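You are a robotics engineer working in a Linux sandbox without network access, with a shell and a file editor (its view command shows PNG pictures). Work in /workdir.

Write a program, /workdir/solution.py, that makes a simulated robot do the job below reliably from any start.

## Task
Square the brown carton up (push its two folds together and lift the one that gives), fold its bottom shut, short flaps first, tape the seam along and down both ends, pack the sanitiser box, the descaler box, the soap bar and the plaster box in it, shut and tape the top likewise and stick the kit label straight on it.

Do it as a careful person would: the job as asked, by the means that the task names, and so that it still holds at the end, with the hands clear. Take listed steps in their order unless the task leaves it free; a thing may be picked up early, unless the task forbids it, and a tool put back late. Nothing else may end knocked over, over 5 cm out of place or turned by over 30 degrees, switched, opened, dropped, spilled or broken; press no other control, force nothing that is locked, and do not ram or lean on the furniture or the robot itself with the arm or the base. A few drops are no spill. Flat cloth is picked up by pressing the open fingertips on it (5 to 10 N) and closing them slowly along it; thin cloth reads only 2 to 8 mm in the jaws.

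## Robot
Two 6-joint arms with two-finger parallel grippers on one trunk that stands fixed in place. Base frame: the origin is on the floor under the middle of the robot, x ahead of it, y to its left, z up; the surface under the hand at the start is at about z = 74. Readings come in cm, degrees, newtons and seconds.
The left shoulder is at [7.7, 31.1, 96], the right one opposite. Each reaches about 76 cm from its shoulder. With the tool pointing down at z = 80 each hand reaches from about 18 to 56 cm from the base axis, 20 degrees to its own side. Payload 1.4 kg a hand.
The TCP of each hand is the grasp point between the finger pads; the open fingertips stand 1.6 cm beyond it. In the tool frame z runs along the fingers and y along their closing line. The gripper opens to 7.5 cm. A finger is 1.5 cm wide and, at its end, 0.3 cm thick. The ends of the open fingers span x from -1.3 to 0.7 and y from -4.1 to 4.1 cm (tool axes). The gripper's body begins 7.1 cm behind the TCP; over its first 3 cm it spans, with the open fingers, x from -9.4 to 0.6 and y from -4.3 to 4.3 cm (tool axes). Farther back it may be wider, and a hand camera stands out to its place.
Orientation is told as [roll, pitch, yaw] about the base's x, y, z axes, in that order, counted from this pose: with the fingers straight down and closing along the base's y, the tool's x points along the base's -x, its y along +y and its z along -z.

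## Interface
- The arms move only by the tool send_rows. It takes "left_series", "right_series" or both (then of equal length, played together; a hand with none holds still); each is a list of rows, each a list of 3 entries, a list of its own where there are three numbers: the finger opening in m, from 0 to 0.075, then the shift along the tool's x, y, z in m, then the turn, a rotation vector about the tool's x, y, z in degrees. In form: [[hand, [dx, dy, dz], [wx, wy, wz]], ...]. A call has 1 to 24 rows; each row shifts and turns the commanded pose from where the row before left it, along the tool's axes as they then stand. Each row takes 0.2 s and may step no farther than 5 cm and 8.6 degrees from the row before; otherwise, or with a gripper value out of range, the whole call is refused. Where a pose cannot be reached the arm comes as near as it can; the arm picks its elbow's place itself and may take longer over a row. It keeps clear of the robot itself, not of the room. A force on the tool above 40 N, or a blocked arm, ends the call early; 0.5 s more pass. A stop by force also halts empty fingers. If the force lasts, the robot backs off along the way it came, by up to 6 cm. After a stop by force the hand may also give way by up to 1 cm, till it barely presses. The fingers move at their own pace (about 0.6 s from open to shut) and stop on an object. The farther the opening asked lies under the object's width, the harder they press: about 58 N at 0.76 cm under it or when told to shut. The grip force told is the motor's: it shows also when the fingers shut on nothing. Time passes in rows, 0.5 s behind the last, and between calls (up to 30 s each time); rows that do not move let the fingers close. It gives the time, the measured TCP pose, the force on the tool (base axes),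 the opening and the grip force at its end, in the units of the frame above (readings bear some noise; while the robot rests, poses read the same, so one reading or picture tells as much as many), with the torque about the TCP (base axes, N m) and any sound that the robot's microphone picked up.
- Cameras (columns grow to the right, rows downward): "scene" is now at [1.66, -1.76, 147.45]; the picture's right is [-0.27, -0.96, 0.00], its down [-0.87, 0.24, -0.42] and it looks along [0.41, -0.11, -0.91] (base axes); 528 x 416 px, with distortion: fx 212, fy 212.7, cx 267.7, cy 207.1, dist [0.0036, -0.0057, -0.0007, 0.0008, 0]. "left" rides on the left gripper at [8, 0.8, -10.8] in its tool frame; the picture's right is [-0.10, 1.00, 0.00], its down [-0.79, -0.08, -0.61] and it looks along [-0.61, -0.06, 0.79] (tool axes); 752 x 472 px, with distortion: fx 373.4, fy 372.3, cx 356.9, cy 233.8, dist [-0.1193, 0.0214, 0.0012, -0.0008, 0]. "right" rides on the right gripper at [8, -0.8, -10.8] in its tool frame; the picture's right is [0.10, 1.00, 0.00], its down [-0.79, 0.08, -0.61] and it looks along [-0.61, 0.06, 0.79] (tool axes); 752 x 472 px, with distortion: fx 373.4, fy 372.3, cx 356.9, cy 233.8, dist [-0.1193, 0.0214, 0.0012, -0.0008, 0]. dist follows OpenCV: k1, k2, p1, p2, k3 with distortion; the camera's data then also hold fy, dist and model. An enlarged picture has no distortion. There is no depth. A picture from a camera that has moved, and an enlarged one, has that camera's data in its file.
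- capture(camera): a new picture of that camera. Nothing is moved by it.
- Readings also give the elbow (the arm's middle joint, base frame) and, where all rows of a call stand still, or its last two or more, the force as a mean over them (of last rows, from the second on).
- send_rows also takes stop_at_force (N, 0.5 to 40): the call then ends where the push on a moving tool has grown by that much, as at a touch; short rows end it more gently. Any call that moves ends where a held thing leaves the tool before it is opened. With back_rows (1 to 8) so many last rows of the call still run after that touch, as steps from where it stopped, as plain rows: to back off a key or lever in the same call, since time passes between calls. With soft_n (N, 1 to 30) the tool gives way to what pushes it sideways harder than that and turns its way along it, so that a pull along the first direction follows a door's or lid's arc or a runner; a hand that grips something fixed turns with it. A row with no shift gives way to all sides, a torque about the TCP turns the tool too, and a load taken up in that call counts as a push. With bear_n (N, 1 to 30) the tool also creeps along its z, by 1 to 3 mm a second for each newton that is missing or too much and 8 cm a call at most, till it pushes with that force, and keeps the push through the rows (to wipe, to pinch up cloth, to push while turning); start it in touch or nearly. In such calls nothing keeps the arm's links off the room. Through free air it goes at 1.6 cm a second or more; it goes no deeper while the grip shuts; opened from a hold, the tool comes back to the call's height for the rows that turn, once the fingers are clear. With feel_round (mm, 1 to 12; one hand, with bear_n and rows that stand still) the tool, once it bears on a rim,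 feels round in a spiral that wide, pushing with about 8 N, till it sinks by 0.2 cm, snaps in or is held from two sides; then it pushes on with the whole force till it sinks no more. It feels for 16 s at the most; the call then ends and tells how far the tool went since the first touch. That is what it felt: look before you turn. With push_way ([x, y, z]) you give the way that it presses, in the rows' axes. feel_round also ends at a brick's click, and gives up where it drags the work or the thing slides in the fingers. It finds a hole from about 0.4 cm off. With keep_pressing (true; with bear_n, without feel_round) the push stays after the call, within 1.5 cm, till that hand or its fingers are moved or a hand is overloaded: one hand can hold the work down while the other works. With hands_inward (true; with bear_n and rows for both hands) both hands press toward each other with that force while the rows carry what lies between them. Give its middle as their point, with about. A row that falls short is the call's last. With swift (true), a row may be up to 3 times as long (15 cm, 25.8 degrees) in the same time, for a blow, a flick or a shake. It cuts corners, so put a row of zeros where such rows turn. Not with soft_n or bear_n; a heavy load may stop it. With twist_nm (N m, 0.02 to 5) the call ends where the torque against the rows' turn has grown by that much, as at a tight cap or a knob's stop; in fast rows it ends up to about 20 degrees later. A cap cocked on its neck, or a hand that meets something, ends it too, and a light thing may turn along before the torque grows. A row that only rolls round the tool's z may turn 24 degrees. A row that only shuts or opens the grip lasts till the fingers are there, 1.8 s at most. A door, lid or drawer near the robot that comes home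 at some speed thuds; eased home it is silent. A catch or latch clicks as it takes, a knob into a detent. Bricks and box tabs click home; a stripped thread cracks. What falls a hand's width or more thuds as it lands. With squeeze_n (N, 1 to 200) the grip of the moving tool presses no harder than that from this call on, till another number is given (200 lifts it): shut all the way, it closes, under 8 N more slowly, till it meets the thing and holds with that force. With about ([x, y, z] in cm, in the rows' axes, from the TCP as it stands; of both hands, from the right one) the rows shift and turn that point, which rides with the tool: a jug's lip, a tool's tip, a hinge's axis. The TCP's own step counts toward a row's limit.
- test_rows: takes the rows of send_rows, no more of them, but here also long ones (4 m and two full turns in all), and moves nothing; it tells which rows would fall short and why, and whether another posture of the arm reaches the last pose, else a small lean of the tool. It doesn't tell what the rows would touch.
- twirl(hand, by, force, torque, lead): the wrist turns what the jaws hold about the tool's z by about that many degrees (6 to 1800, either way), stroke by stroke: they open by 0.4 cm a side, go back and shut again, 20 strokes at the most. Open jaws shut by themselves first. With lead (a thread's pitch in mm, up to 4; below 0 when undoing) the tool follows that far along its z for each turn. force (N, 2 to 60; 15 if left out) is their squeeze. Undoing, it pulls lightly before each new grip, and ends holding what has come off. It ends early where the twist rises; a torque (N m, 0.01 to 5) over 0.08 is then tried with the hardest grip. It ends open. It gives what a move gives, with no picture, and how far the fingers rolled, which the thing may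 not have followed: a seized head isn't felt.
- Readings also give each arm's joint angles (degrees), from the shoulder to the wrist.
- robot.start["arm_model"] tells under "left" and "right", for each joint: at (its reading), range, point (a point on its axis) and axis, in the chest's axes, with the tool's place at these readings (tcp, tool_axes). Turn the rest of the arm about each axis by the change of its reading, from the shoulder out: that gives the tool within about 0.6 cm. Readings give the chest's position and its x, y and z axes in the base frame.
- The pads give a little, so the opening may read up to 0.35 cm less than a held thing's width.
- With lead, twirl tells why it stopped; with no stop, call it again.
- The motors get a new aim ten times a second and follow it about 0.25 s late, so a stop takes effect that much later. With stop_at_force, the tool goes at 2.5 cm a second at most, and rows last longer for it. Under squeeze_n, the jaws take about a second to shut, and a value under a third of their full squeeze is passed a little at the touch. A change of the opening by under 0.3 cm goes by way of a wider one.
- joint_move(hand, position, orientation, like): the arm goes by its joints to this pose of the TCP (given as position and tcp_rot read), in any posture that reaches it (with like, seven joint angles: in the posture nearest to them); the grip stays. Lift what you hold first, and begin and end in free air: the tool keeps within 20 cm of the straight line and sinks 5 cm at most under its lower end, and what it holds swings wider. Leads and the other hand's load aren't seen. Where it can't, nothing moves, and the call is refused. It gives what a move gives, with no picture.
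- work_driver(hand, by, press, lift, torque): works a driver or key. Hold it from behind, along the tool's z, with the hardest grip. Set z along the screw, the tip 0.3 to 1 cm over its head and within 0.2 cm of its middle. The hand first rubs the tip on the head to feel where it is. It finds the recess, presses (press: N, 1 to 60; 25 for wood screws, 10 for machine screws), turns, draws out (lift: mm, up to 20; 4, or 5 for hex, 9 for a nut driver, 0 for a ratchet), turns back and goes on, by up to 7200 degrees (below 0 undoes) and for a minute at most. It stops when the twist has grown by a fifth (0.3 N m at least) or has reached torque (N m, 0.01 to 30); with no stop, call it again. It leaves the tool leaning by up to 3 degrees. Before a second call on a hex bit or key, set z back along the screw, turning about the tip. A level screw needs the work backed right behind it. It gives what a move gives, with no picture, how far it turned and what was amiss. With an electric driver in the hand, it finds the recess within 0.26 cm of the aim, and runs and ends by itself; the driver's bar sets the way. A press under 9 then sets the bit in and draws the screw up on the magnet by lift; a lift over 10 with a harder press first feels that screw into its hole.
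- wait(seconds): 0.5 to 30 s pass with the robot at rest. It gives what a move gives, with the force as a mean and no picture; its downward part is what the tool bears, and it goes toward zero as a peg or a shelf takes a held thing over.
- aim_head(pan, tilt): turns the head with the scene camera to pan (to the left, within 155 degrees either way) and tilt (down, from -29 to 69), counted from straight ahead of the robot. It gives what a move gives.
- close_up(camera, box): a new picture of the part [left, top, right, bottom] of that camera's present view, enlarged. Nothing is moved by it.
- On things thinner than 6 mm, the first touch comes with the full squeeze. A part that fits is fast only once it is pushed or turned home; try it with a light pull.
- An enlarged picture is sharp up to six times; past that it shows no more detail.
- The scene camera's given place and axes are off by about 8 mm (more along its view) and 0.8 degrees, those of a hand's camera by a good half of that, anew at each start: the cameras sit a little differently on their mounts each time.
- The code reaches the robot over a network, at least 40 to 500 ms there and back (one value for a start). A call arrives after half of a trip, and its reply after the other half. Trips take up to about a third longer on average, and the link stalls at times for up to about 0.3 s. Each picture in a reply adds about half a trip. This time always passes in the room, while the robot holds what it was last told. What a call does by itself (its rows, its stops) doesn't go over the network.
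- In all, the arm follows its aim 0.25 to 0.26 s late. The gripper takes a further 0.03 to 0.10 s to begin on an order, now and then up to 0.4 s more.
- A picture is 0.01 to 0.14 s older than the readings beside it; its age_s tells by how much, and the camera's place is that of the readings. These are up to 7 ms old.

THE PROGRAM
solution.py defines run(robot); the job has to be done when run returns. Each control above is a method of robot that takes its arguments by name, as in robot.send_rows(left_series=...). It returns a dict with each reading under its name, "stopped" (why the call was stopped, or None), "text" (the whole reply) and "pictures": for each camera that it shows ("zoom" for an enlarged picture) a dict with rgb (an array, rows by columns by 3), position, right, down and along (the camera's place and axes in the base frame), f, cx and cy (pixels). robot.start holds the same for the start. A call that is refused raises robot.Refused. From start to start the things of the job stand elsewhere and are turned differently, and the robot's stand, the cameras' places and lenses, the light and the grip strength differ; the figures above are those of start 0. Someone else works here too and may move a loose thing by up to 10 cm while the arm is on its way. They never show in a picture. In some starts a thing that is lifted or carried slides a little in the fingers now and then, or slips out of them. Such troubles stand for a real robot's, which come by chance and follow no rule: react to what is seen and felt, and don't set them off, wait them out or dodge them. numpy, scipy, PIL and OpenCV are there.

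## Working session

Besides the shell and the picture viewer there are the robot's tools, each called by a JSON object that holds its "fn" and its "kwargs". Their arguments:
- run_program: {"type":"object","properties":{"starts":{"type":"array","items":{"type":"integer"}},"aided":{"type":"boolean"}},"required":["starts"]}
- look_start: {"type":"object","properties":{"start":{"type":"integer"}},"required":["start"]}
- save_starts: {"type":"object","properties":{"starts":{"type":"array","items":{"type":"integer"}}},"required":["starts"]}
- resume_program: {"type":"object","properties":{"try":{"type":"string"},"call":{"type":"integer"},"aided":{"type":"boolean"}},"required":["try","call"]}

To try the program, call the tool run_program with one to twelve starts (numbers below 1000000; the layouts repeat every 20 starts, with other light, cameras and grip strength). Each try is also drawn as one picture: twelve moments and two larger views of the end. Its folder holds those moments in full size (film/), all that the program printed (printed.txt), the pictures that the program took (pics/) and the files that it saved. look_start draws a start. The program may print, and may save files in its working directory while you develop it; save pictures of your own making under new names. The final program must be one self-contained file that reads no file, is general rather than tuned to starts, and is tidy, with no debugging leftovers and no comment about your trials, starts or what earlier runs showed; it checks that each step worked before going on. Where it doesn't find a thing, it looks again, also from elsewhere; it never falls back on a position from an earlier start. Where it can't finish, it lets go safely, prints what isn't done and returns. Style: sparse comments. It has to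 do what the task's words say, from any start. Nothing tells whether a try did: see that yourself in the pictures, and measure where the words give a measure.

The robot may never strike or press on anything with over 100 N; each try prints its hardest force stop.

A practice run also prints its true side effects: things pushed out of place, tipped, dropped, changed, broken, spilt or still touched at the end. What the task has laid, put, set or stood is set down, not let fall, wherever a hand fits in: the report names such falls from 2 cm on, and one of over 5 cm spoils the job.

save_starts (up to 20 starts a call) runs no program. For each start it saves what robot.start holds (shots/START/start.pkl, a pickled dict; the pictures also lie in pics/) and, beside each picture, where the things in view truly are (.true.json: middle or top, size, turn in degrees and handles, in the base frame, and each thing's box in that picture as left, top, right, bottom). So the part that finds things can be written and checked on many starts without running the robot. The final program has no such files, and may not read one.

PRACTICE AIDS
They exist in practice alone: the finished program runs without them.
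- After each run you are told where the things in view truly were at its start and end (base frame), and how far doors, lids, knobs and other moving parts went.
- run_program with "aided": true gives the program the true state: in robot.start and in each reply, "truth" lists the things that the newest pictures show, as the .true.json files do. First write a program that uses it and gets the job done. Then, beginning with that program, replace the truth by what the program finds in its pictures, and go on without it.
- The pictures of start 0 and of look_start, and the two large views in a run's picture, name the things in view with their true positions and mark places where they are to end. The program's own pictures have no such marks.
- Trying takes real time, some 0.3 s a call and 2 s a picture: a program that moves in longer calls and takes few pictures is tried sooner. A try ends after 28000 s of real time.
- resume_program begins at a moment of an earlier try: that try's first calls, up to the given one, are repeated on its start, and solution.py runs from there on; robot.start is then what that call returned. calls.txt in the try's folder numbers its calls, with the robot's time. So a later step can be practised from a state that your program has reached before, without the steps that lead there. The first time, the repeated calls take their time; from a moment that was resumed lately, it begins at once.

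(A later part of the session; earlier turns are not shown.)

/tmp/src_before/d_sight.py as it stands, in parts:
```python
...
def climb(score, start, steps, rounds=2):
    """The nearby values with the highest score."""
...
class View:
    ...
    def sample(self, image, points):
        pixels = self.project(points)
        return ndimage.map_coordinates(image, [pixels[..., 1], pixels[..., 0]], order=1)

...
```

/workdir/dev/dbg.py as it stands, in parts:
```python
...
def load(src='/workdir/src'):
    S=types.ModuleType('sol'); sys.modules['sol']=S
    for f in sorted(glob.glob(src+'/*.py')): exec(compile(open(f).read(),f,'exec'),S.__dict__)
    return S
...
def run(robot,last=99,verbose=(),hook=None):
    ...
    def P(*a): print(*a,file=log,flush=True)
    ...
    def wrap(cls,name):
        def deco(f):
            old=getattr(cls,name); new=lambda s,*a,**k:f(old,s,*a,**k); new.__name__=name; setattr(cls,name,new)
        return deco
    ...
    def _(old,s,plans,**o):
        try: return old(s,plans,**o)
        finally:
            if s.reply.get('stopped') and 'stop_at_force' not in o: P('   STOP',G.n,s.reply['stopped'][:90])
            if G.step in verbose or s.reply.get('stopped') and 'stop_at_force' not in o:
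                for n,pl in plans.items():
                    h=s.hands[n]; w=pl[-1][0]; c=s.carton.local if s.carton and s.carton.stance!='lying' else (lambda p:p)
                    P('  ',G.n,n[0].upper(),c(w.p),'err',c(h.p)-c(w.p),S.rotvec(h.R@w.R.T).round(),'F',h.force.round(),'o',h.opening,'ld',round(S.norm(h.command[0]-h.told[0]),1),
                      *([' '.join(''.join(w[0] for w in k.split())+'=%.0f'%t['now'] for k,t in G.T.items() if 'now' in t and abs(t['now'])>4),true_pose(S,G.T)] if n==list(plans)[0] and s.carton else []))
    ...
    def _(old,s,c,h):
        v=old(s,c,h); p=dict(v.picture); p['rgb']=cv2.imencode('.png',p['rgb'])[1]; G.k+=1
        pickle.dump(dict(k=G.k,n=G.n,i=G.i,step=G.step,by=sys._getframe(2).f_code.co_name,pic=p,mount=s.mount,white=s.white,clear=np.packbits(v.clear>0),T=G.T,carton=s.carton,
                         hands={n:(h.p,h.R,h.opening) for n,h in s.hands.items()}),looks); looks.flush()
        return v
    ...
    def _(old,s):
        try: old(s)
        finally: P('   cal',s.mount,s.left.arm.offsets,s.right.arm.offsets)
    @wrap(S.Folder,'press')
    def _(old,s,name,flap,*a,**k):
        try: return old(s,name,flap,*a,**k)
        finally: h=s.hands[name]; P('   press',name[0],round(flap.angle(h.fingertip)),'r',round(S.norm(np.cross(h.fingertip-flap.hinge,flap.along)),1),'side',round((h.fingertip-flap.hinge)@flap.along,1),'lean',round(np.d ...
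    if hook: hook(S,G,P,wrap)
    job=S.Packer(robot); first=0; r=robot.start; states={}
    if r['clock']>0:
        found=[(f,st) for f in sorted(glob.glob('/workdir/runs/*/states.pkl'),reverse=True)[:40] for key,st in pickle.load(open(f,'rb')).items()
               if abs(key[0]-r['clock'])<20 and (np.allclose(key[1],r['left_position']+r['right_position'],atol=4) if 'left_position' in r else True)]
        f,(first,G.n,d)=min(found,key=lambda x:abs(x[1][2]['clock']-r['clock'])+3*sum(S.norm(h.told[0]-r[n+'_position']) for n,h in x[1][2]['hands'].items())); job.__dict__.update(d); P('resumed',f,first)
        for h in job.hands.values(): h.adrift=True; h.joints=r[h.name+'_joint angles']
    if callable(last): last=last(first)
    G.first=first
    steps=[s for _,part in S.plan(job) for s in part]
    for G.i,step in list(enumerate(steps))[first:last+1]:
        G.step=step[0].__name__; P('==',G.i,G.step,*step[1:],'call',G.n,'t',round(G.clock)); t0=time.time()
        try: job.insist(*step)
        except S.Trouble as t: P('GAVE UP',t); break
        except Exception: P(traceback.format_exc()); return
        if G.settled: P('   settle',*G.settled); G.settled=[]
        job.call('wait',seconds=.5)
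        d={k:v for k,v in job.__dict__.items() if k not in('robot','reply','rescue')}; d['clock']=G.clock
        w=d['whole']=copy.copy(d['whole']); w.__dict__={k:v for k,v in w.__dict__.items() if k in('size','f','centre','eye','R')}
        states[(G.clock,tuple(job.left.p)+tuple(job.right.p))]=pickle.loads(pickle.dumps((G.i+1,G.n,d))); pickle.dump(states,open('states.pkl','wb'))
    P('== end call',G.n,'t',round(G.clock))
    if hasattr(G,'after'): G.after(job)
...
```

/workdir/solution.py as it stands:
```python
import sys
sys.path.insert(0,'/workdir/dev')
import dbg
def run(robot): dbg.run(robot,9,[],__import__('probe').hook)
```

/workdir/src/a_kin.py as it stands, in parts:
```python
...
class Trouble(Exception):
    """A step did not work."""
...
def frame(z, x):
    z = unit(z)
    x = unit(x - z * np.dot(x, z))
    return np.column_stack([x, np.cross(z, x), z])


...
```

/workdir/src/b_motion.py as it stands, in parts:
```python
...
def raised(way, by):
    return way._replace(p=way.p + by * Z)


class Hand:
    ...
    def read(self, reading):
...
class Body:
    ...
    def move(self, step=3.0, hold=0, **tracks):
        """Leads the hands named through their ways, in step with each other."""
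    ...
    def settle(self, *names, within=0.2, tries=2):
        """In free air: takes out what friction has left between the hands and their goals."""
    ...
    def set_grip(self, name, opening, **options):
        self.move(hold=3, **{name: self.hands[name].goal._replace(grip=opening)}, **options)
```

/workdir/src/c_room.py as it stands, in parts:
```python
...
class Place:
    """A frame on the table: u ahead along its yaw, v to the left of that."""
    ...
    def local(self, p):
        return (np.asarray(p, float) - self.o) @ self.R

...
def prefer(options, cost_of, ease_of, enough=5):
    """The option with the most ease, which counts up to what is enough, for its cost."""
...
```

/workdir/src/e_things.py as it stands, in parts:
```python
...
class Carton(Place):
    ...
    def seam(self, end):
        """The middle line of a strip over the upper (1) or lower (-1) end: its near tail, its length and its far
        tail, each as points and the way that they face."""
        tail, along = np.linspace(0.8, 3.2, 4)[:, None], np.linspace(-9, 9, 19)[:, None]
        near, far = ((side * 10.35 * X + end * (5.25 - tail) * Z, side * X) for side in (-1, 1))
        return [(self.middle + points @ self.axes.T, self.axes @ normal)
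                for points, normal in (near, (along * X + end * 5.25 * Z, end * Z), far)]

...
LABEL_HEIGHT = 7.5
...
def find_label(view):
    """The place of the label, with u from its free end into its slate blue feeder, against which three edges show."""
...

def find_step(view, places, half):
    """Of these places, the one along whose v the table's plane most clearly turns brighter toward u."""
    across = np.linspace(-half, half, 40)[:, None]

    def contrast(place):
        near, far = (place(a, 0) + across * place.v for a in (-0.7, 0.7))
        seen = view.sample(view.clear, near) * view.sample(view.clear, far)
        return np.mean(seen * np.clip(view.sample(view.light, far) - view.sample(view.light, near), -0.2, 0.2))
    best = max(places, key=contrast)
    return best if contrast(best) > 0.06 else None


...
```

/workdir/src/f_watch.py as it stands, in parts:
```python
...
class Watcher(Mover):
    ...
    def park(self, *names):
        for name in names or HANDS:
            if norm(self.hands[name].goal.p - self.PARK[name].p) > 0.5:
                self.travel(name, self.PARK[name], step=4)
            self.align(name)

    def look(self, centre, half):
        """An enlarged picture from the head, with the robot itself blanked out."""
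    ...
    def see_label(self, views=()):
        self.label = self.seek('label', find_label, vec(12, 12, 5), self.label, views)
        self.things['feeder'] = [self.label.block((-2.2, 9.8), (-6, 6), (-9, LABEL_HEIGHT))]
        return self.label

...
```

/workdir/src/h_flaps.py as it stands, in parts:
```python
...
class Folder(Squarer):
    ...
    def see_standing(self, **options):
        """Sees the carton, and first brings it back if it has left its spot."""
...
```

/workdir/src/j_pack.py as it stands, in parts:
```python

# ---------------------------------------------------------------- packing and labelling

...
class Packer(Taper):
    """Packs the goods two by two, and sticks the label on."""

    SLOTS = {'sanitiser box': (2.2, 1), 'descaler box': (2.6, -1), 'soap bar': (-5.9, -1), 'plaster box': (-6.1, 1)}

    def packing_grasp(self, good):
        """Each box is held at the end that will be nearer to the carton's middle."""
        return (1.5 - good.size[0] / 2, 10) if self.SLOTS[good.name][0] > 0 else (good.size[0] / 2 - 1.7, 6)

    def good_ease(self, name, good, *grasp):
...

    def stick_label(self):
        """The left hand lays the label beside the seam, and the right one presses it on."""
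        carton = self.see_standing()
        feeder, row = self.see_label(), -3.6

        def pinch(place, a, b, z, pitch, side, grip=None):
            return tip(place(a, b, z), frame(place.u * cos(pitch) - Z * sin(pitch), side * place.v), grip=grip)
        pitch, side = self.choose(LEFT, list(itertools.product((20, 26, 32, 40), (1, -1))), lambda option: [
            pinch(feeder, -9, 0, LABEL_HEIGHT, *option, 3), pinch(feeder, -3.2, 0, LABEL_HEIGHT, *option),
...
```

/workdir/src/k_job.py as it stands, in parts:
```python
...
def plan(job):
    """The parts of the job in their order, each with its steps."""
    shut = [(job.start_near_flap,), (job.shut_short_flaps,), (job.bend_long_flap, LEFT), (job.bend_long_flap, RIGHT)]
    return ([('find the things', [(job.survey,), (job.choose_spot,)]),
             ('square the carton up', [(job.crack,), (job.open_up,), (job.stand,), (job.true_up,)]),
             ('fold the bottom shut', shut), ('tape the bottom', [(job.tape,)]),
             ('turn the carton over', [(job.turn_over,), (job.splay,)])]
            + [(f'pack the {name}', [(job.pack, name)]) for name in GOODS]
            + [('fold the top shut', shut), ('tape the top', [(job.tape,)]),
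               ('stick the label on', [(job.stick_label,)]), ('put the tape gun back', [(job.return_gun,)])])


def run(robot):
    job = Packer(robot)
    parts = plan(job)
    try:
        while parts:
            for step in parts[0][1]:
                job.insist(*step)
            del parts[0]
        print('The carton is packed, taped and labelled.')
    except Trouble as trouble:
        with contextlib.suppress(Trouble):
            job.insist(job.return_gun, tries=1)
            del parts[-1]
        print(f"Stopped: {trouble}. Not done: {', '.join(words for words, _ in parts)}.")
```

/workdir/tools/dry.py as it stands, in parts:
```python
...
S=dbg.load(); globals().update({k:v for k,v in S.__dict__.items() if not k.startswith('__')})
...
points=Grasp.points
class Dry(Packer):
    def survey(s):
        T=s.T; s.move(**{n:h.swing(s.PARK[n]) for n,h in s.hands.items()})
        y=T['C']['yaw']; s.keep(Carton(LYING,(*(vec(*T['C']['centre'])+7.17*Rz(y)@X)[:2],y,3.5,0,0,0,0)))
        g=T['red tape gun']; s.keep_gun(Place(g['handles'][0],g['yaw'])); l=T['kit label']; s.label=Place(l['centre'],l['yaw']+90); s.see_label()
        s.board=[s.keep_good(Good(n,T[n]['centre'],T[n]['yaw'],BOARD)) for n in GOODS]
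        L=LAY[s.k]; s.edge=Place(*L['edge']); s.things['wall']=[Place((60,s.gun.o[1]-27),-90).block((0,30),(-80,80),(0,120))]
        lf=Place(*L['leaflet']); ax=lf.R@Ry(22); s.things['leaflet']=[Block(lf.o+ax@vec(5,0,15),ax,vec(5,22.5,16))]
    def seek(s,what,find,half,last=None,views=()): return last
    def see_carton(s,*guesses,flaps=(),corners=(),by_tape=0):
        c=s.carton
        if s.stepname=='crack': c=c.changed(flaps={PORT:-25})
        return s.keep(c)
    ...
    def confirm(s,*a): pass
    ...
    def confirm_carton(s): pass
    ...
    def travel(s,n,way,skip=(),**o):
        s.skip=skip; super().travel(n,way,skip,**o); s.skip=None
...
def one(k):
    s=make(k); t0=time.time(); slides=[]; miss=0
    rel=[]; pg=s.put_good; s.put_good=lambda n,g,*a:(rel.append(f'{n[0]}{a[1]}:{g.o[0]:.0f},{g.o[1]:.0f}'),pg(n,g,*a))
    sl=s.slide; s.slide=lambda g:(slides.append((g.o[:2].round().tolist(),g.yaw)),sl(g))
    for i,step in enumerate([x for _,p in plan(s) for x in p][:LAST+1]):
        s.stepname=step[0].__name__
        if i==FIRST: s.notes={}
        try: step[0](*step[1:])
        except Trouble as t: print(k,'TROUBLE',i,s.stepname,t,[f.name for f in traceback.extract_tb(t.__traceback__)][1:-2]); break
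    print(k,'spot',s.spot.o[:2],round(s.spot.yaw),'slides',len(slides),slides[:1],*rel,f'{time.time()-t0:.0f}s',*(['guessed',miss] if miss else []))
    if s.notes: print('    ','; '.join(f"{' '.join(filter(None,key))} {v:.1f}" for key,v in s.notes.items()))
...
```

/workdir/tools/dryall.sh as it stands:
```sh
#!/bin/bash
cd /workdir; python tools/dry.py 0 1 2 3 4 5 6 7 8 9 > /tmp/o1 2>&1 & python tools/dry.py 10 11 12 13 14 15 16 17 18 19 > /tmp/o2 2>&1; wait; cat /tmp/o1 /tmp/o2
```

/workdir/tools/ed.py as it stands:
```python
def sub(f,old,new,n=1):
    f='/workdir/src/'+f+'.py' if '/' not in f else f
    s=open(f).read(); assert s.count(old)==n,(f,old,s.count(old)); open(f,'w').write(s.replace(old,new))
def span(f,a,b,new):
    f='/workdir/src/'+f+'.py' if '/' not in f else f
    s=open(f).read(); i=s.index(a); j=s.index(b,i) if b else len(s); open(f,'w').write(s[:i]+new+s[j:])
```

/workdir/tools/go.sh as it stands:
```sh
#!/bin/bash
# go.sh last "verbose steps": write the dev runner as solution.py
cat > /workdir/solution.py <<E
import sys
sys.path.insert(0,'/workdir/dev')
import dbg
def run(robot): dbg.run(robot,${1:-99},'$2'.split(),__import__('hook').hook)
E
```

```bash
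cd /workdir; grep -n "label" dev/flow.py | head; awk '/def .*label/,/^def return|^def gun_home/' dev/flow.py | head -90; ls runs | tail -15; python - <<E
import pickle
L=pickle.load(open('dev/layouts.pkl','rb'))
for k in range(20):
    l=L[k]['T']['kit label']; print(k,l['centre'],round(l['yaw']+90))
print(L[0]['T']['kit label'])
E
```

```text
327:def label_way(at,a,bb,z,pitch,side,g=None,F=ZERO):
329:def label1(b):
331:    side=b.choose(LEFT,(1,-1),lambda s:[label_way(FEED,-3.5,0,7.5,20,s),label_way(at,-3.5,3.6,11.5,25,s)],skip=('feeder','carton')); P('side',side)
332:    b.travel(LEFT,label_way(FEED,-9,0,7.5,20,side,3),hold=1); b.settle(LEFT); b.call('capture',camera='left'); b.extra['side']=side
334:    t=b.truth(False).get('kit label'); P('    label',t and (at.local(t['centre']).round(1),round(wrap(t['yaw']+90-at.yaw)),t['tilt']),'tip',at.local(fingertip(b.left)).round(1),b.left.opening,b.heard)
335:def label2(b):
336:    at=shut(b); s=b.extra['side']; L=lambda at,a,bb,z,p=20,g=None,F=ZERO: tip(at(a,bb,z),label_way(at,0,0,0,p,s).R,F,g)
341:def label3(b,top=10.6,row=-3.6):
342:    at=shut(b); s=b.extra['side']; L=lambda a,z,p=28,g=None,F=ZERO: tip(at(a,row,top+z),label_way(at,0,0,0,p,s).R,F,g)
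355:    g=b.right.goal; b.move(right=[Way(g.p),Way(g.p+5*Z)],step=1.5); b.travel(RIGHT,Way(vec(25,-48,100),DOWN)); lab(b,at); b.zoom(at(0,0,top),30); P(b.truth(False)['kit label'])
def label_way(at,a,bb,z,pitch,side,g=None,F=ZERO):
    return Way(at(a,bb,z),frame(at.u*cos(pitch)-Z*sin(pitch),side*at.v),F,grip=g)
def label1(b):
    at=shut(b); b.travel(RIGHT,Way(vec(25,-48,100),DOWN)); b.travel(LEFT,Way(vec(25,45,100),DOWN)); b.zoom(FEED(1,0,7.5),25); b.zoom(vec(77,-14,87),70)
    side=b.choose(LEFT,(1,-1),lambda s:[label_way(FEED,-3.5,0,7.5,20,s),label_way(at,-3.5,3.6,11.5,25,s)],skip=('feeder','carton')); P('side',side)
    b.travel(LEFT,label_way(FEED,-9,0,7.5,20,side,3),hold=1); b.settle(LEFT); b.call('capture',camera='left'); b.extra['side']=side
def lab(b,at):
    t=b.truth(False).get('kit label'); P('    label',t and (at.local(t['centre']).round(1),round(wrap(t['yaw']+90-at.yaw)),t['tilt']),'tip',at.local(fingertip(b.left)).round(1),b.left.opening,b.heard)
def label2(b):
    at=shut(b); s=b.extra['side']; L=lambda at,a,bb,z,p=20,g=None,F=ZERO: tip(at(a,bb,z),label_way(at,0,0,0,p,s).R,F,g)
    b.move(left=L(FEED,-3.2,0,7.5),step=1); b.settle(LEFT); lab(b,FEED); b.set_grip(LEFT,0,squeeze_n=200); lab(b,FEED); b.call('capture',camera='left')
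    for a,z in (-3.4,8.5),(-4,10),(-5,12),(-7,15): b.move(left=L(FEED,a,0,z),step=.7); lab(b,FEED)
    b.call('capture',camera='left'); b.zoom(FEED(-2,0,12),30)
    b.travel(LEFT,L(at,-3.2,-3.6,19)); b.settle(LEFT); lab(b,at); b.call('capture',camera='left'); b.zoom(at(0,0,14),40)
def label3(b,top=10.6,row=-3.6):
    at=shut(b); s=b.extra['side']; L=lambda a,z,p=28,g=None,F=ZERO: tip(at(a,row,top+z),label_way(at,0,0,0,p,s).R,F,g)
    A=lambda th,p=28: L(4.5-7.7*cos(th),7.7*sin(th),p)
    b.move(left=A(35)._replace(p=A(35).p+1.5*Z),step=1.5); b.settle(LEFT); lab(b,at)
    for th in 35,25,15,7: b.move(left=A(th),step=.5,hold=1); lab(b,at)
    b.zoom(at(0,0,top),30)
    T=lambda R,a,bb,z,f=0: tip(at(a,row+bb,top+z),R,-f*Z,0)
    R=b.choose(RIGHT,[frame(k*at.v+j*at.u-Z,x) for k in (.3,.6,1) for j in (-.3,0,.3) for x in (-at.u,at.u,-at.v)],lambda R:[T(R,a,0,z) for a in (3,0) for z in (0,4)],skip=('carton',)); P(R.round(1),b.ease(RIGHT,[T(R,0,0,0)],('carton',)))
    b.travel(RIGHT,T(R,2.5,0,4)); b.settle(RIGHT); b.move(right=[T(R,2.5,0,0),T(R,2.5,0,0,5)],step=1,hold=2); lab(b,at); b.zoom(at(0,0,top),30)
    b.move(right=[T(R,2.5,0,1.5),T(R,0,0,1.5),T(R,0,0,0),T(R,0,0,0,6)],step=1,hold=2); lab(b,at)
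    b.set_grip(LEFT,.8); lab(b,at); b.move(left=L(-6,1.2),step=.5,hold=1); lab(b,at); b.move(left=L(-12,5),step=1); lab(b,at); b.zoom(at(0,0,top),30)
    b.travel(LEFT,Way(vec(25,45,100),DOWN))
    for a,bb in (-2,0),(-3.7,2),(-3.7,-2),(0,-2),(3.7,-2),(3.7,2),(0,2):
        g=b.right.goal; b.move(right=[Way(g.p),Way(g.p+1.5*Z),T(R,a,bb,1.5),T(R,a,bb,0),T(R,a,bb,0,5)],step=1.5,hold=1)
    g=b.right.goal; b.move(right=[Way(g.p),Way(g.p+5*Z)],step=1.5); b.travel(RIGHT,Way(vec(25,-48,100),DOWN)); lab(b,at); b.zoom(at(0,0,top),30); P(b.truth(False)['kit label'])
def gun_home(b):
106_start0
106_start10
106_start15
106_start6
106_start8
107_start0
107_start10
107_start3
107_start6
108_start6
109_start0
110_start10
111_start0
112_start0
113_start0
0 [56.8, 11.8, 81.5] -23
1 [43.7, -1.6, 81.5] -7
2 [57.5, 16.2, 81.5] 13
3 [63.2, 10.0, 81.5] 0
4 [60.7, 14.7, 81.5] -14
5 [50.1, 8.5, 81.5] -14
6 [54.9, 15.2, 81.5] -30
7 [48.2, 5.0, 81.5] 0
8 [51.8, 15.1, 81.5] -7
9 [61.4, 13.7, 81.5] -11
10 [53.1, 12.1, 81.5] 21
11 [49.7, 19.1, 81.5] -17
12 [58.9, 4.6, 81.5] 5
13 [57.6, 8.3, 81.5] -19
14 [49.9, 9.4, 81.5] 34
15 [56.6, 21.0, 81.5] -29
16 [48.3, 1.5, 81.5] -5
17 [56.4, -0.6, 81.5] -8
18 [48.4, 12.0, 81.5] 4
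19 [47.7, 10.9, 81.5] -9
{'name': 'kit label', 'centre': [56.8, 11.8, 81.5], 'size': [6.0, 9.0, 0.0], 'yaw': -113.0, 'tilt': 0, 'foot_top_z': [81.4, 81.6]}
```

View /workdir/start0/pics/000_scene.png

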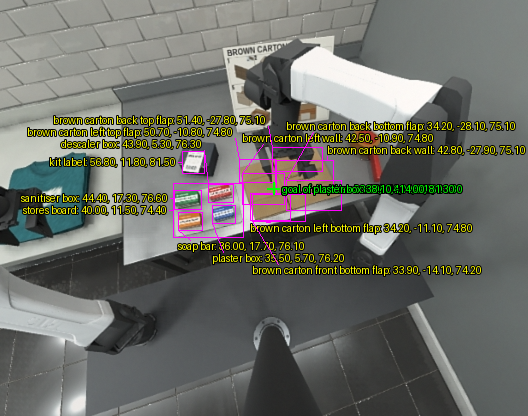

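```bash
cd /workdir; ls runs/093_start2 runs/093_start2/pics runs/092*/pics runs/091*/pics | head -60; cat runs/093_start2/printed.txt runs/092*/printed.txt | cut -c1-200 | head -50
```

```text
runs/093_start2:
calls.txt
film.png
gun_home.pkl
label3.pkl
log.txt
printed.txt
rec.jsonl
solution.pyls: cannot access 'runs/093_start2/pics': No such file or directory
ls: cannot access 'runs/092*/pics': No such file or directory
ls: cannot access 'runs/091*/pics': No such file or directory
```

```bash
cd /workdir; cat runs/093_start2/log.txt runs/092*/log.txt | cut -c1-200 | head -60; ls runs/092* runs/091*; ls view | head -30
```

```text
resumed /workdir/runs/092_start2/states.pkl
== label3
   T ([40.3, -23.0, 79.2], 162.0, 90) rtf=90 ftf=90 btf=90 rw=88 bw=92
   box [ 42.3 -16.   79.2] -17 tilt 0
    label (array([ 0.5, -3.9, 13.9]), 0, 35) tip [-1.9 -3.6 16.1] 0.03 []
    label (array([ 0.6, -3.7, 12.7]), 0, 30) tip [-2.1 -3.5 14.6] 0.03 []
    label (array([ 0.4, -3.6, 12.2]), 0, 22) tip [-2.7 -3.6 13.6] 0.03 []
    label (array([ 0.2, -3.4, 11.6]), 0, 12) tip [-3.2 -3.5 12.4] 0.03 []
    label (array([ 0.1, -3.4, 11.2]), 0, 2) tip [-3.3 -3.5 11.6] 0.03 []
[[-0.9  0.3 -0.2]
 [ 0.2  0.9  0.3]
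 [ 0.3  0.3 -0.9]] 2.6368511151927043
    label (array([ 0. , -3.3, 11.2]), 1, 1) tip [-3.3 -3.4 11.6] 0.03 []
    label (array([ 0. , -3.3, 11.2]), 1, 1) tip [-3.3 -3.4 11.6] 0.03 []
    label (array([-0.1, -3.3, 11. ]), 1, 0) tip [-3.3 -3.4 11.5] 0.81 []
    label (array([-0.2, -3.3, 10.6]), 1, 0) tip [-6.  -3.7 11.6] 0.81 []
    label (array([-0.2, -3.3, 10.6]), 1, 0) tip [-12.1  -3.5  15.4] 0.81 []
    label (array([-0.2, -3.2, 10.5]), 1, 0) tip [-34.3  53.   24.5] 0.81 []
{'name': 'kit label', 'centre': [41.2, -19.1, 84.5], 'size': [6.0, 9.0, 0.0], 'yaw': -106.0, 'tilt': 0, 'foot_top_z': [84.4, 84.5]}
MARK label3 1205.6
== gun_home
   T ([40.3, -22.9, 79.2], 162.0, 90) ftf=90 rtf=90 ltf=90 rw=88 btf=90 lw=88
   box [ 42.3 -16.   79.2] -17 tilt 0
   grip 2.17
MARK gun_home 1230.9
resumed /workdir/runs/091_start2/states.pkl
== label2
   T ([40.3, -23.0, 79.2], 162.0, 90) bw=92 btf=90 rtf=90 rw=88 ltf=90 lw=88 ftf=90
   box [ 42.3 -16.1  79.2] -17 tilt 0
    label (array([0. , 0. , 7.5]), 0, 0) tip [-3.2  0.   7.1] 3.01 []
    label (array([ 0.1, -0. ,  8. ]), 0, 0) tip [-3.1 -0.1  7.9] 0.02 []
    label (array([-0.5,  0.5,  8.1]), 0, 2) tip [-3.8  0.3  8.2] 0.02 []
    label (array([-0.9,  0.4,  8.9]), 0, 17) tip [-4.1  0.2  9.7] 0.02 []
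    label (array([-2.3,  0.3, 10.2]), 0, 27) tip [-5.2  0.1 11.7] 0.02 []
    label (array([-4.2,  0.3, 13.4]), 0, 27) tip [-7.2  0.1 14.8] 0.02 []
    label (array([-0.7, -3.8, 17. ]), 0, 27) tip [-3.4 -3.5 18.8] 0.02 []
MARK label2 1142.8
runs/091_start2:
calls.txt
film.png
label1.pkl
log.txt
printed.txt
rec.jsonl
solution.py

runs/092_start2:
calls.txt
film.png
label2.pkl
log.txt
printed.txt
rec.jsonl
solution.py
a.png
b.png
cal0.png
cal15.png
cal6.png
m0.png
m1.png
m2.png
m3.png
```

View /workdir/runs/093_start2/film.png

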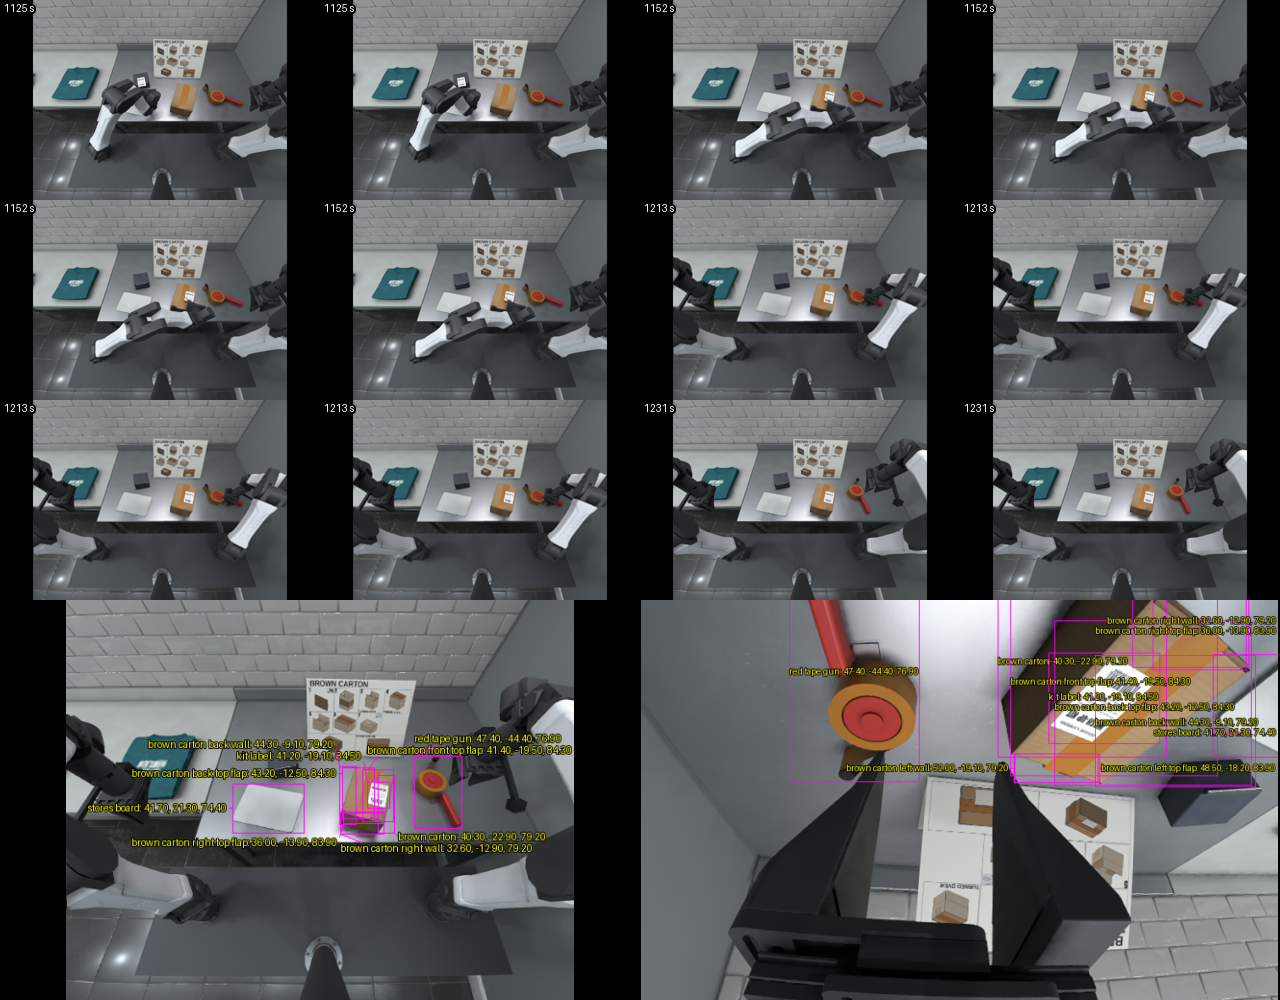

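```bash
cd /workdir
PYTHONPATH=tools python - <<'E'
from ed import *
s=open('src/j_pack.py').read()
i=s.index('    def stick_label(self):')
open('src/j_pack.py','w').write(s[:i].rstrip()+'\n')
sub('src/j_pack.py','packing and labelling','packing')
sub('src/j_pack.py','"""Packs the goods two by two, and sticks the label on."""','"""Packs the goods two by two."""')
sub('src/e_things.py','''def find_step(view''','''def find_paper(view, guess, z, tilt=0.0):
    """The place of the label over the carton, whose colour shows round its rim."""
    rim = [((a, 3 * side, 0), side * Y) for side in (-1, 1) for a in np.linspace(-4, 4, 12)]
    rim += [((4.5 * side, b, 0), side * X) for side in (-1, 1) for b in np.linspace(-2.5, 2.5, 6)]
    points, out = (np.array(part) for part in zip(*rim))
    colour = np.minimum(view.saturation, 0.4)

    def contrast(pose, width=0.2):
        inner, outer = (vec(*pose[:2], z) + (points + by * out) @ (Rz(pose[2]) @ Ry(tilt)).T for by in (-width, width))
        seen = view.sample(view.clear, inner) * view.sample(view.clear, outer)
        return seen @ (view.sample(colour, outer) - view.sample(colour, inner)) / max(seen.sum(), 12)
    starts = [np.r_[guess(a, b)[:2], guess.yaw + turn] for a in range(-3, 4) for b in np.arange(-2, 2.1, 0.5)
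              for turn in range(-15, 16, 5)]
    pose = climb(contrast, max(starts, key=lambda pose: contrast(pose, 0.5)), (0.4, 0.3, 3), 3)
    return Place(pose, pose[2]) if contrast(pose) > 0.12 else None


def find_step(view''')
sub('src/k_job.py',"[(job.stick_label,)]), ('put","[(job.take_label,), (job.lay_label,), (job.rub_label,)]),\n               ('put")
sub('src/k_job.py',"job = Packer(robot)","job = Labeller(robot)")
sub('dev/dbg.py',"S.Packer(robot)","S.Labeller(robot)")
sub('tools/dry.py',"class Dry(Packer):","S.find_paper=lambda v,g,*a:g; S.find_label=lambda v:None\nclass Dry(Labeller):\n    def look(s,*a): pass")
E
cat > src/j2_label.py <<'E'
E
rm src/j2_label.py; git mv 2>/dev/null; mv src/k_job.py src/l_job.py
cat > src/k_label.py <<'E'


# ---------------------------------------------------------------- the label

class Pinch(namedtuple('Pinch', 'row pitch side skew')):
    """How the label is held by its free end, and how far beside the seam it is to lie."""

    def way(self, place, a, z, steeper=0.0, grip=None):
        along, pitch = Rz(self.skew) @ place.u, self.pitch + steeper
        return tip(place(a, 0, z), frame(along * cos(pitch) - Z * sin(pitch), self.side * Rz(90) @ along), grip=grip)

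    def peeling(self, feeder):
        return [self.way(feeder, a, LABEL_HEIGHT + z) for a, z in ((-3.4, 1), (-4, 2.5), (-5, 4.5), (-7, 7.5))]

    def laying(self, target, top, angle):
        """The way that has the label's far end on the carton, and the label at this angle to it."""
        return self.way(target, 4.5 - 7.7 * cos(angle), top + 7.7 * sin(angle), 8)

    def target(self, carton):
        return Place(carton(0, self.row), carton.yaw)


class Labeller(Packer):
    """The left hand lays the label beside the seam, and the right one presses it on."""

    def __init__(self, robot):
        super().__init__(robot)
        self.pinch = self.laid = None

    def take_label(self):
        carton = self.see_standing()
        feeder = self.see_label()

        def ease(pinch):
            target = pinch.target(carton)
            taking = [pinch.way(feeder, -9, LABEL_HEIGHT, grip=3), pinch.way(feeder, -3.2, LABEL_HEIGHT),
                      pinch.peeling(feeder)[-1]]
            laying = [pinch.laying(target, carton.top, angle) for angle in (40, 7)] + [pinch.way(target, -9, carton.top + 3, 8)]
            return min(self.ease(LEFT, taking, ('feeder', 'arm')), self.ease(LEFT, laying, ('carton', 'arm')))
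        options = itertools.product((-3.6, 3.6), (20, 26, 32, 40), (1, -1), (0, -15, 15, -30, 30))
        pinch = prefer(itertools.starmap(Pinch, options),
                       lambda pinch: 0.1 * (pinch.pitch + pinch.row) + 0.2 * abs(pinch.skew), ease)
        self.travel(LEFT, pinch.way(feeder, -9, LABEL_HEIGHT, grip=3), hold=1)
        self.confirm('label', find_label, feeder, vec(12, 12, 5))
        self.settle(LEFT)
        self.move(left=pinch.way(feeder, -3.2, LABEL_HEIGHT), step=1)
        self.settle(LEFT)
        self.set_grip(LEFT, 0, squeeze_n=200)
        self.move(left=pinch.peeling(feeder), step=0.7)
        self.travel(LEFT, raised(pinch.laying(pinch.target(carton), carton.top, 35), 4))
        if find_label(self.look(feeder.o + 3 * Z, vec(12, 12, 5))):
            raise Trouble('the label has not come off its feeder')
        self.pinch = pinch

    def pressing_axes(self, label, spots, beside=None):
        u, v, top = label.u, label.v, self.carton.top
        options = [frame(k * v + j * u - Z, x) for k in (0.3, 0.6, 1) for j in (0, -0.3, 0.3, 0.6) for x in (-u, u, -v)]
        return prefer(options, lambda R: 3 * R[2, 2], lambda R: self.ease(
            RIGHT, [tip(label(*spot, top + z), R, grip=0) for spot in spots for z in (0, 4)], ('carton',), beside))

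    def dab(self, label, spots, R):
        """Presses on these spots of the label in turn, and stays on the last."""
        def finger(spot, z, force=0.0):
            return tip(label(*spot, self.carton.top + z), R, -force * Z, 0)
        self.travel(RIGHT, finger(spots[0], 4))
        self.settle(RIGHT)
        for before, spot in zip(spots[:1] + spots, spots):
            self.move(right=[finger(before, 0), finger(before, 1.5)] * (spot != before)
                      + [finger(spot, 1.5), finger(spot, 0), finger(spot, 0, 5.5)], step=1, hold=2)

    def lift_finger(self):
        self.move(right=[Way(self.right.goal.p), Way(self.right.goal.p + 5 * Z)], step=1.5)
        self.park(RIGHT)

    def lay_label(self):
        if self.left.opening > 0.3:
            return
        carton, pinch = self.see_carton() if self.attempt > 1 else self.carton, self.pinch
        target, top = pinch.target(carton), carton.top
        self.rescue = lambda: self.move(left=Way(self.left.p + 7 * Z))
        self.travel(LEFT, raised(pinch.laying(target, top, 35), 4))
        self.confirm_carton()
        self.move(left=raised(pinch.laying(target, top, 35), 1.5), step=1.5)
        self.settle(LEFT)
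        self.look(target(0, 0, top), vec(9, 9, 4))
        self.move(left=[pinch.laying(target, top, angle) for angle in (35, 25, 15, 7)], step=0.5, hold=1)
        self.look(target(0, 0, top), vec(9, 9, 4))
        self.rescue, spots = None, [(2.5, 0), (0, 0)]
        self.dab(target, spots, self.pressing_axes(target, spots))
        self.set_grip(LEFT, 0.8)
        self.move(left=pinch.way(target, -6, top + 1.2, 8), step=0.5, hold=1)
        self.move(left=pinch.way(target, -9, top + 3, 8), step=1)
        self.park(LEFT)
        self.lift_finger()

    def see_stuck_label(self):
        self.park()
        carton = self.see_carton()
        target = self.pinch.target(carton)
        label = find_paper(self.look(target(0, 0, carton.top), vec(10, 10, 2)), target, TABLE + carton.top)
        if not label:
            raise Trouble('the label does not show on the carton')
        return label

    def rub_label(self):
        label, spots = self.see_stuck_label(), [(-1.8, 0), (-3.6, 1.9), (-3.6, -1.9), (0, -1.9), (3.6, -1.9), (3.6, 1.9), (0, 1.9)]
        self.dab(label, spots, self.pressing_axes(label, spots))
        self.lift_finger()
        askew = abs(wrap(self.see_stuck_label().yaw - self.carton.yaw))
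        if askew > 6:
            print(f'The label is not straight: it lies {askew:.0f} degrees off the seam.')
E
sed -i 's/self.pinch = self.laid = None/self.pinch = None/' src/k_label.py
sed -i "s/'slides',len(slides),slides\[:1\],/'slides',len(slides),s.pinch and tuple(s.pinch),/" tools/dry.py
time tools/dryall.sh
```

```text
0 spot [ 43. -18.] -25 slides 1 (-3.6, 20, 1, 0) r40:40,-34 r20:40,-34 r30:37,-34 18s
     crack travel r carton 1.1
1 spot [ 42. -27.] -31 slides 1 (-3.6, 32, -1, -15) l0:34,11 l30:31,11 r-30:28,-37 19s
     crack travel r carton 1.1; pack take_good/travel l carton 0.9; pack put_good/travel r carton -0.0
2 spot [ 43. -18.] -25 slides 0 (-3.6, 20, 1, 0) l0:37,2 l0:37,2 l0:37,2 l0:37,2 16s
     crack travel r carton 1.1
3 spot [ 43. -18.] -25 slides 1 (-3.6, 20, 1, 0) r30:43,-37 l0:44,6 r30:43,-37 l30:44,6 r20:43,-37 l0:44,6 r20:43,-37 21s
     crack travel r carton 1.1; pack take_good/travel r carton 1.3
4 spot [ 42. -18.] -25 slides 1 (-3.6, 20, 1, 0) r10:40,-37 l0:41,4 r10:40,-37 r40:40,-37 r40:40,-37 20s
     crack travel r carton 1.1; start_near_flap raise_flap l stand -0.3
5 spot [ 39. -18.] -25 slides 1 (-3.6, 26, 1, 0) l0:40,-1 r40:31,-31 20s
     crack travel r carton 1.1; start_near_flap raise_flap l stand -1.2
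6 spot [ 43. -18.] -25 slides 1 (-3.6, 26, 1, 0) l0:46,2 r20:46,-1 r40:46,-1 r10:46,-1 20s
     crack travel r carton 1.1
7 spot [ 43. -25.] -30 slides 1 (3.6, 26, 1, 0) l10:35,12 18s
     crack travel r carton 1.1
8 spot [ 43. -18.] -25 slides 1 (-3.6, 20, 1, 0) l0:30,16 r30:46,-1 l0:40,-1 16s
     crack travel r carton 1.1
9 spot [ 42. -19.] -26 slides 1 (-3.6, 20, 1, 0) r10:43,-37 l0:41,3 r10:40,-46 r30:40,-46 r40:40,-46 19s
     crack travel r carton 1.1; pack put_good/travel l carton 1.5; start_near_flap raise_flap l stand -0.2
10 spot [ 43. -18.] -25 slides 1 (-3.6, 20, 1, 0) l-10:43,5 l-10:43,5 l0:34,5 l0:34,5 20s
     crack travel r carton 1.1
11 spot [ 40. -19.] -26 slides 1 (-3.6, 32, 1, 0) l0:28,11 l0:28,11 l0:31,11 l0:31,11 22s
     crack travel r carton 1.1; start_near_flap raise_flap l stand -0.9
12 spot [ 39. -25.] -30 slides 1 (3.6, 20, 1, 0) r40:37,-43 r20:37,-43 19s
     crack travel r carton 1.1; start_near_flap raise_flap l stand -0.9
13 spot [ 44. -22.] -28 slides 1 (-3.6, 20, 1, 0) r10:34,-34 r40:34,-34 18s
     crack travel r carton 1.1
14 spot [ 40. -18.] -25 slides 1 (-3.6, 40, 1, 0) r40:43,-1 r40:40,-1 22s
     crack travel r carton 1.1; start_near_flap raise_flap l stand -0.9; take_label travel l carton 0.1
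15 spot [ 43. -18.] -25 slides 2 (-3.6, 20, 1, 0) l0:37,5 l0:37,5 l0:31,5 l0:31,5 22s
     crack travel r carton 1.1
16 spot [ 42. -21.] -27 slides 1 (-3.6, 26, 1, 0) l10:30,3 16s
     crack travel r carton 1.1; start_near_flap raise_flap l stand -0.1
17 spot [ 42. -18.] -25 slides 1 (3.6, 26, -1, 0) r-30:31,-31 l10:43,-1 r40:34,-31 18s
     crack travel r carton 1.1; pack put_good/travel r carton 1.0; start_near_flap raise_flap l stand -0.3
18 spot [ 42. -18.] -25 slides 1 (-3.6, 26, 1, 0) l0:34,5 l0:34,5 l10:37,5 l0:31,2 18s
     crack travel r carton 1.1; start_near_flap raise_flap l stand -0.3
19 spot [ 43. -18.] -25 slides 2 (-3.6, 32, 1, 0) l0:37,2 l0:31,2 l0:28,2 l0:28,2 21s
     crack travel r carton 1.1
real	3m15.530s
user	6m16.868s
sys	0m3.202s
```

```bash
cd /workdir; PYTHONPATH=tools python - <<'E'
from ed import *
sub('dev/dbg.py',"except S.Trouble as t: P('GAVE UP',t); break","except S.Trouble as t:\n            P('GAVE UP',t)\n            if G.step not in('tape','pack','splay','rub_label','true_up'): break")
sub('dev/dbg.py',"if G.step in verbose or","if G.step in verbose or 'all' in verbose or")
E
cat >> dev/hook.py <<'E'
    def where(s,names):
        c=s.carton
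        return [f"{n.split()[0]}{c.local(t['centre'])} {S.wrap(t['yaw']+90*(n=='kit label')-c.yaw,180):.0f} t{t['tilt']}" for n in names for t in [G.T.get(n)] if t]
    @wrap(S.Packer,'packed')
    def _(old,s,n):
        r=old(s,n); P(f'   packed#{G.k}',r,*where(s,[m for m in S.GOODS if m not in s.things])); return r
    @wrap(S.Packer,'put_good')
    def _(old,s,name,good,*g):
        P('   relay',name[0],good.o[:2],round(good.yaw),good.floor,g); return old(s,name,good,*g)
    @wrap(S.Folder,'carry')
    def _(old,s,turn=0):
        P('   carry',turn); return old(s,turn)
    @wrap(S.Watcher,'look')
    def _(old,s,*a):
        v=old(s,*a)
        if 'label' in G.step: P(f'   lab#{G.k}',*where(s,['kit label']),s.pinch and tuple(s.pinch))
        return v
    fp=S.find_paper
    def find_paper(*a):
        r=fp(*a); P('   paper',r and (a[1].local(r.o)[:2],round(r.yaw-a[1].yaw,1))); return r
    S.find_paper=find_paper
E
sed -i "s/by=sys._getframe(2).f_code.co_name/by=sys._getframe(4).f_code.co_name/" dev/dbg.py
tools/go.sh 99 all; cat solution.py; df -h /workdir | tail -1; du -sh runs
```

```text
import sys
sys.path.insert(0,'/workdir/dev')
import dbg
def run(robot): dbg.run(robot,99,'all'.split(),__import__('hook').hook)
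/dev/vda        252G  2.5G   79G   4% /
1002M	runs
```

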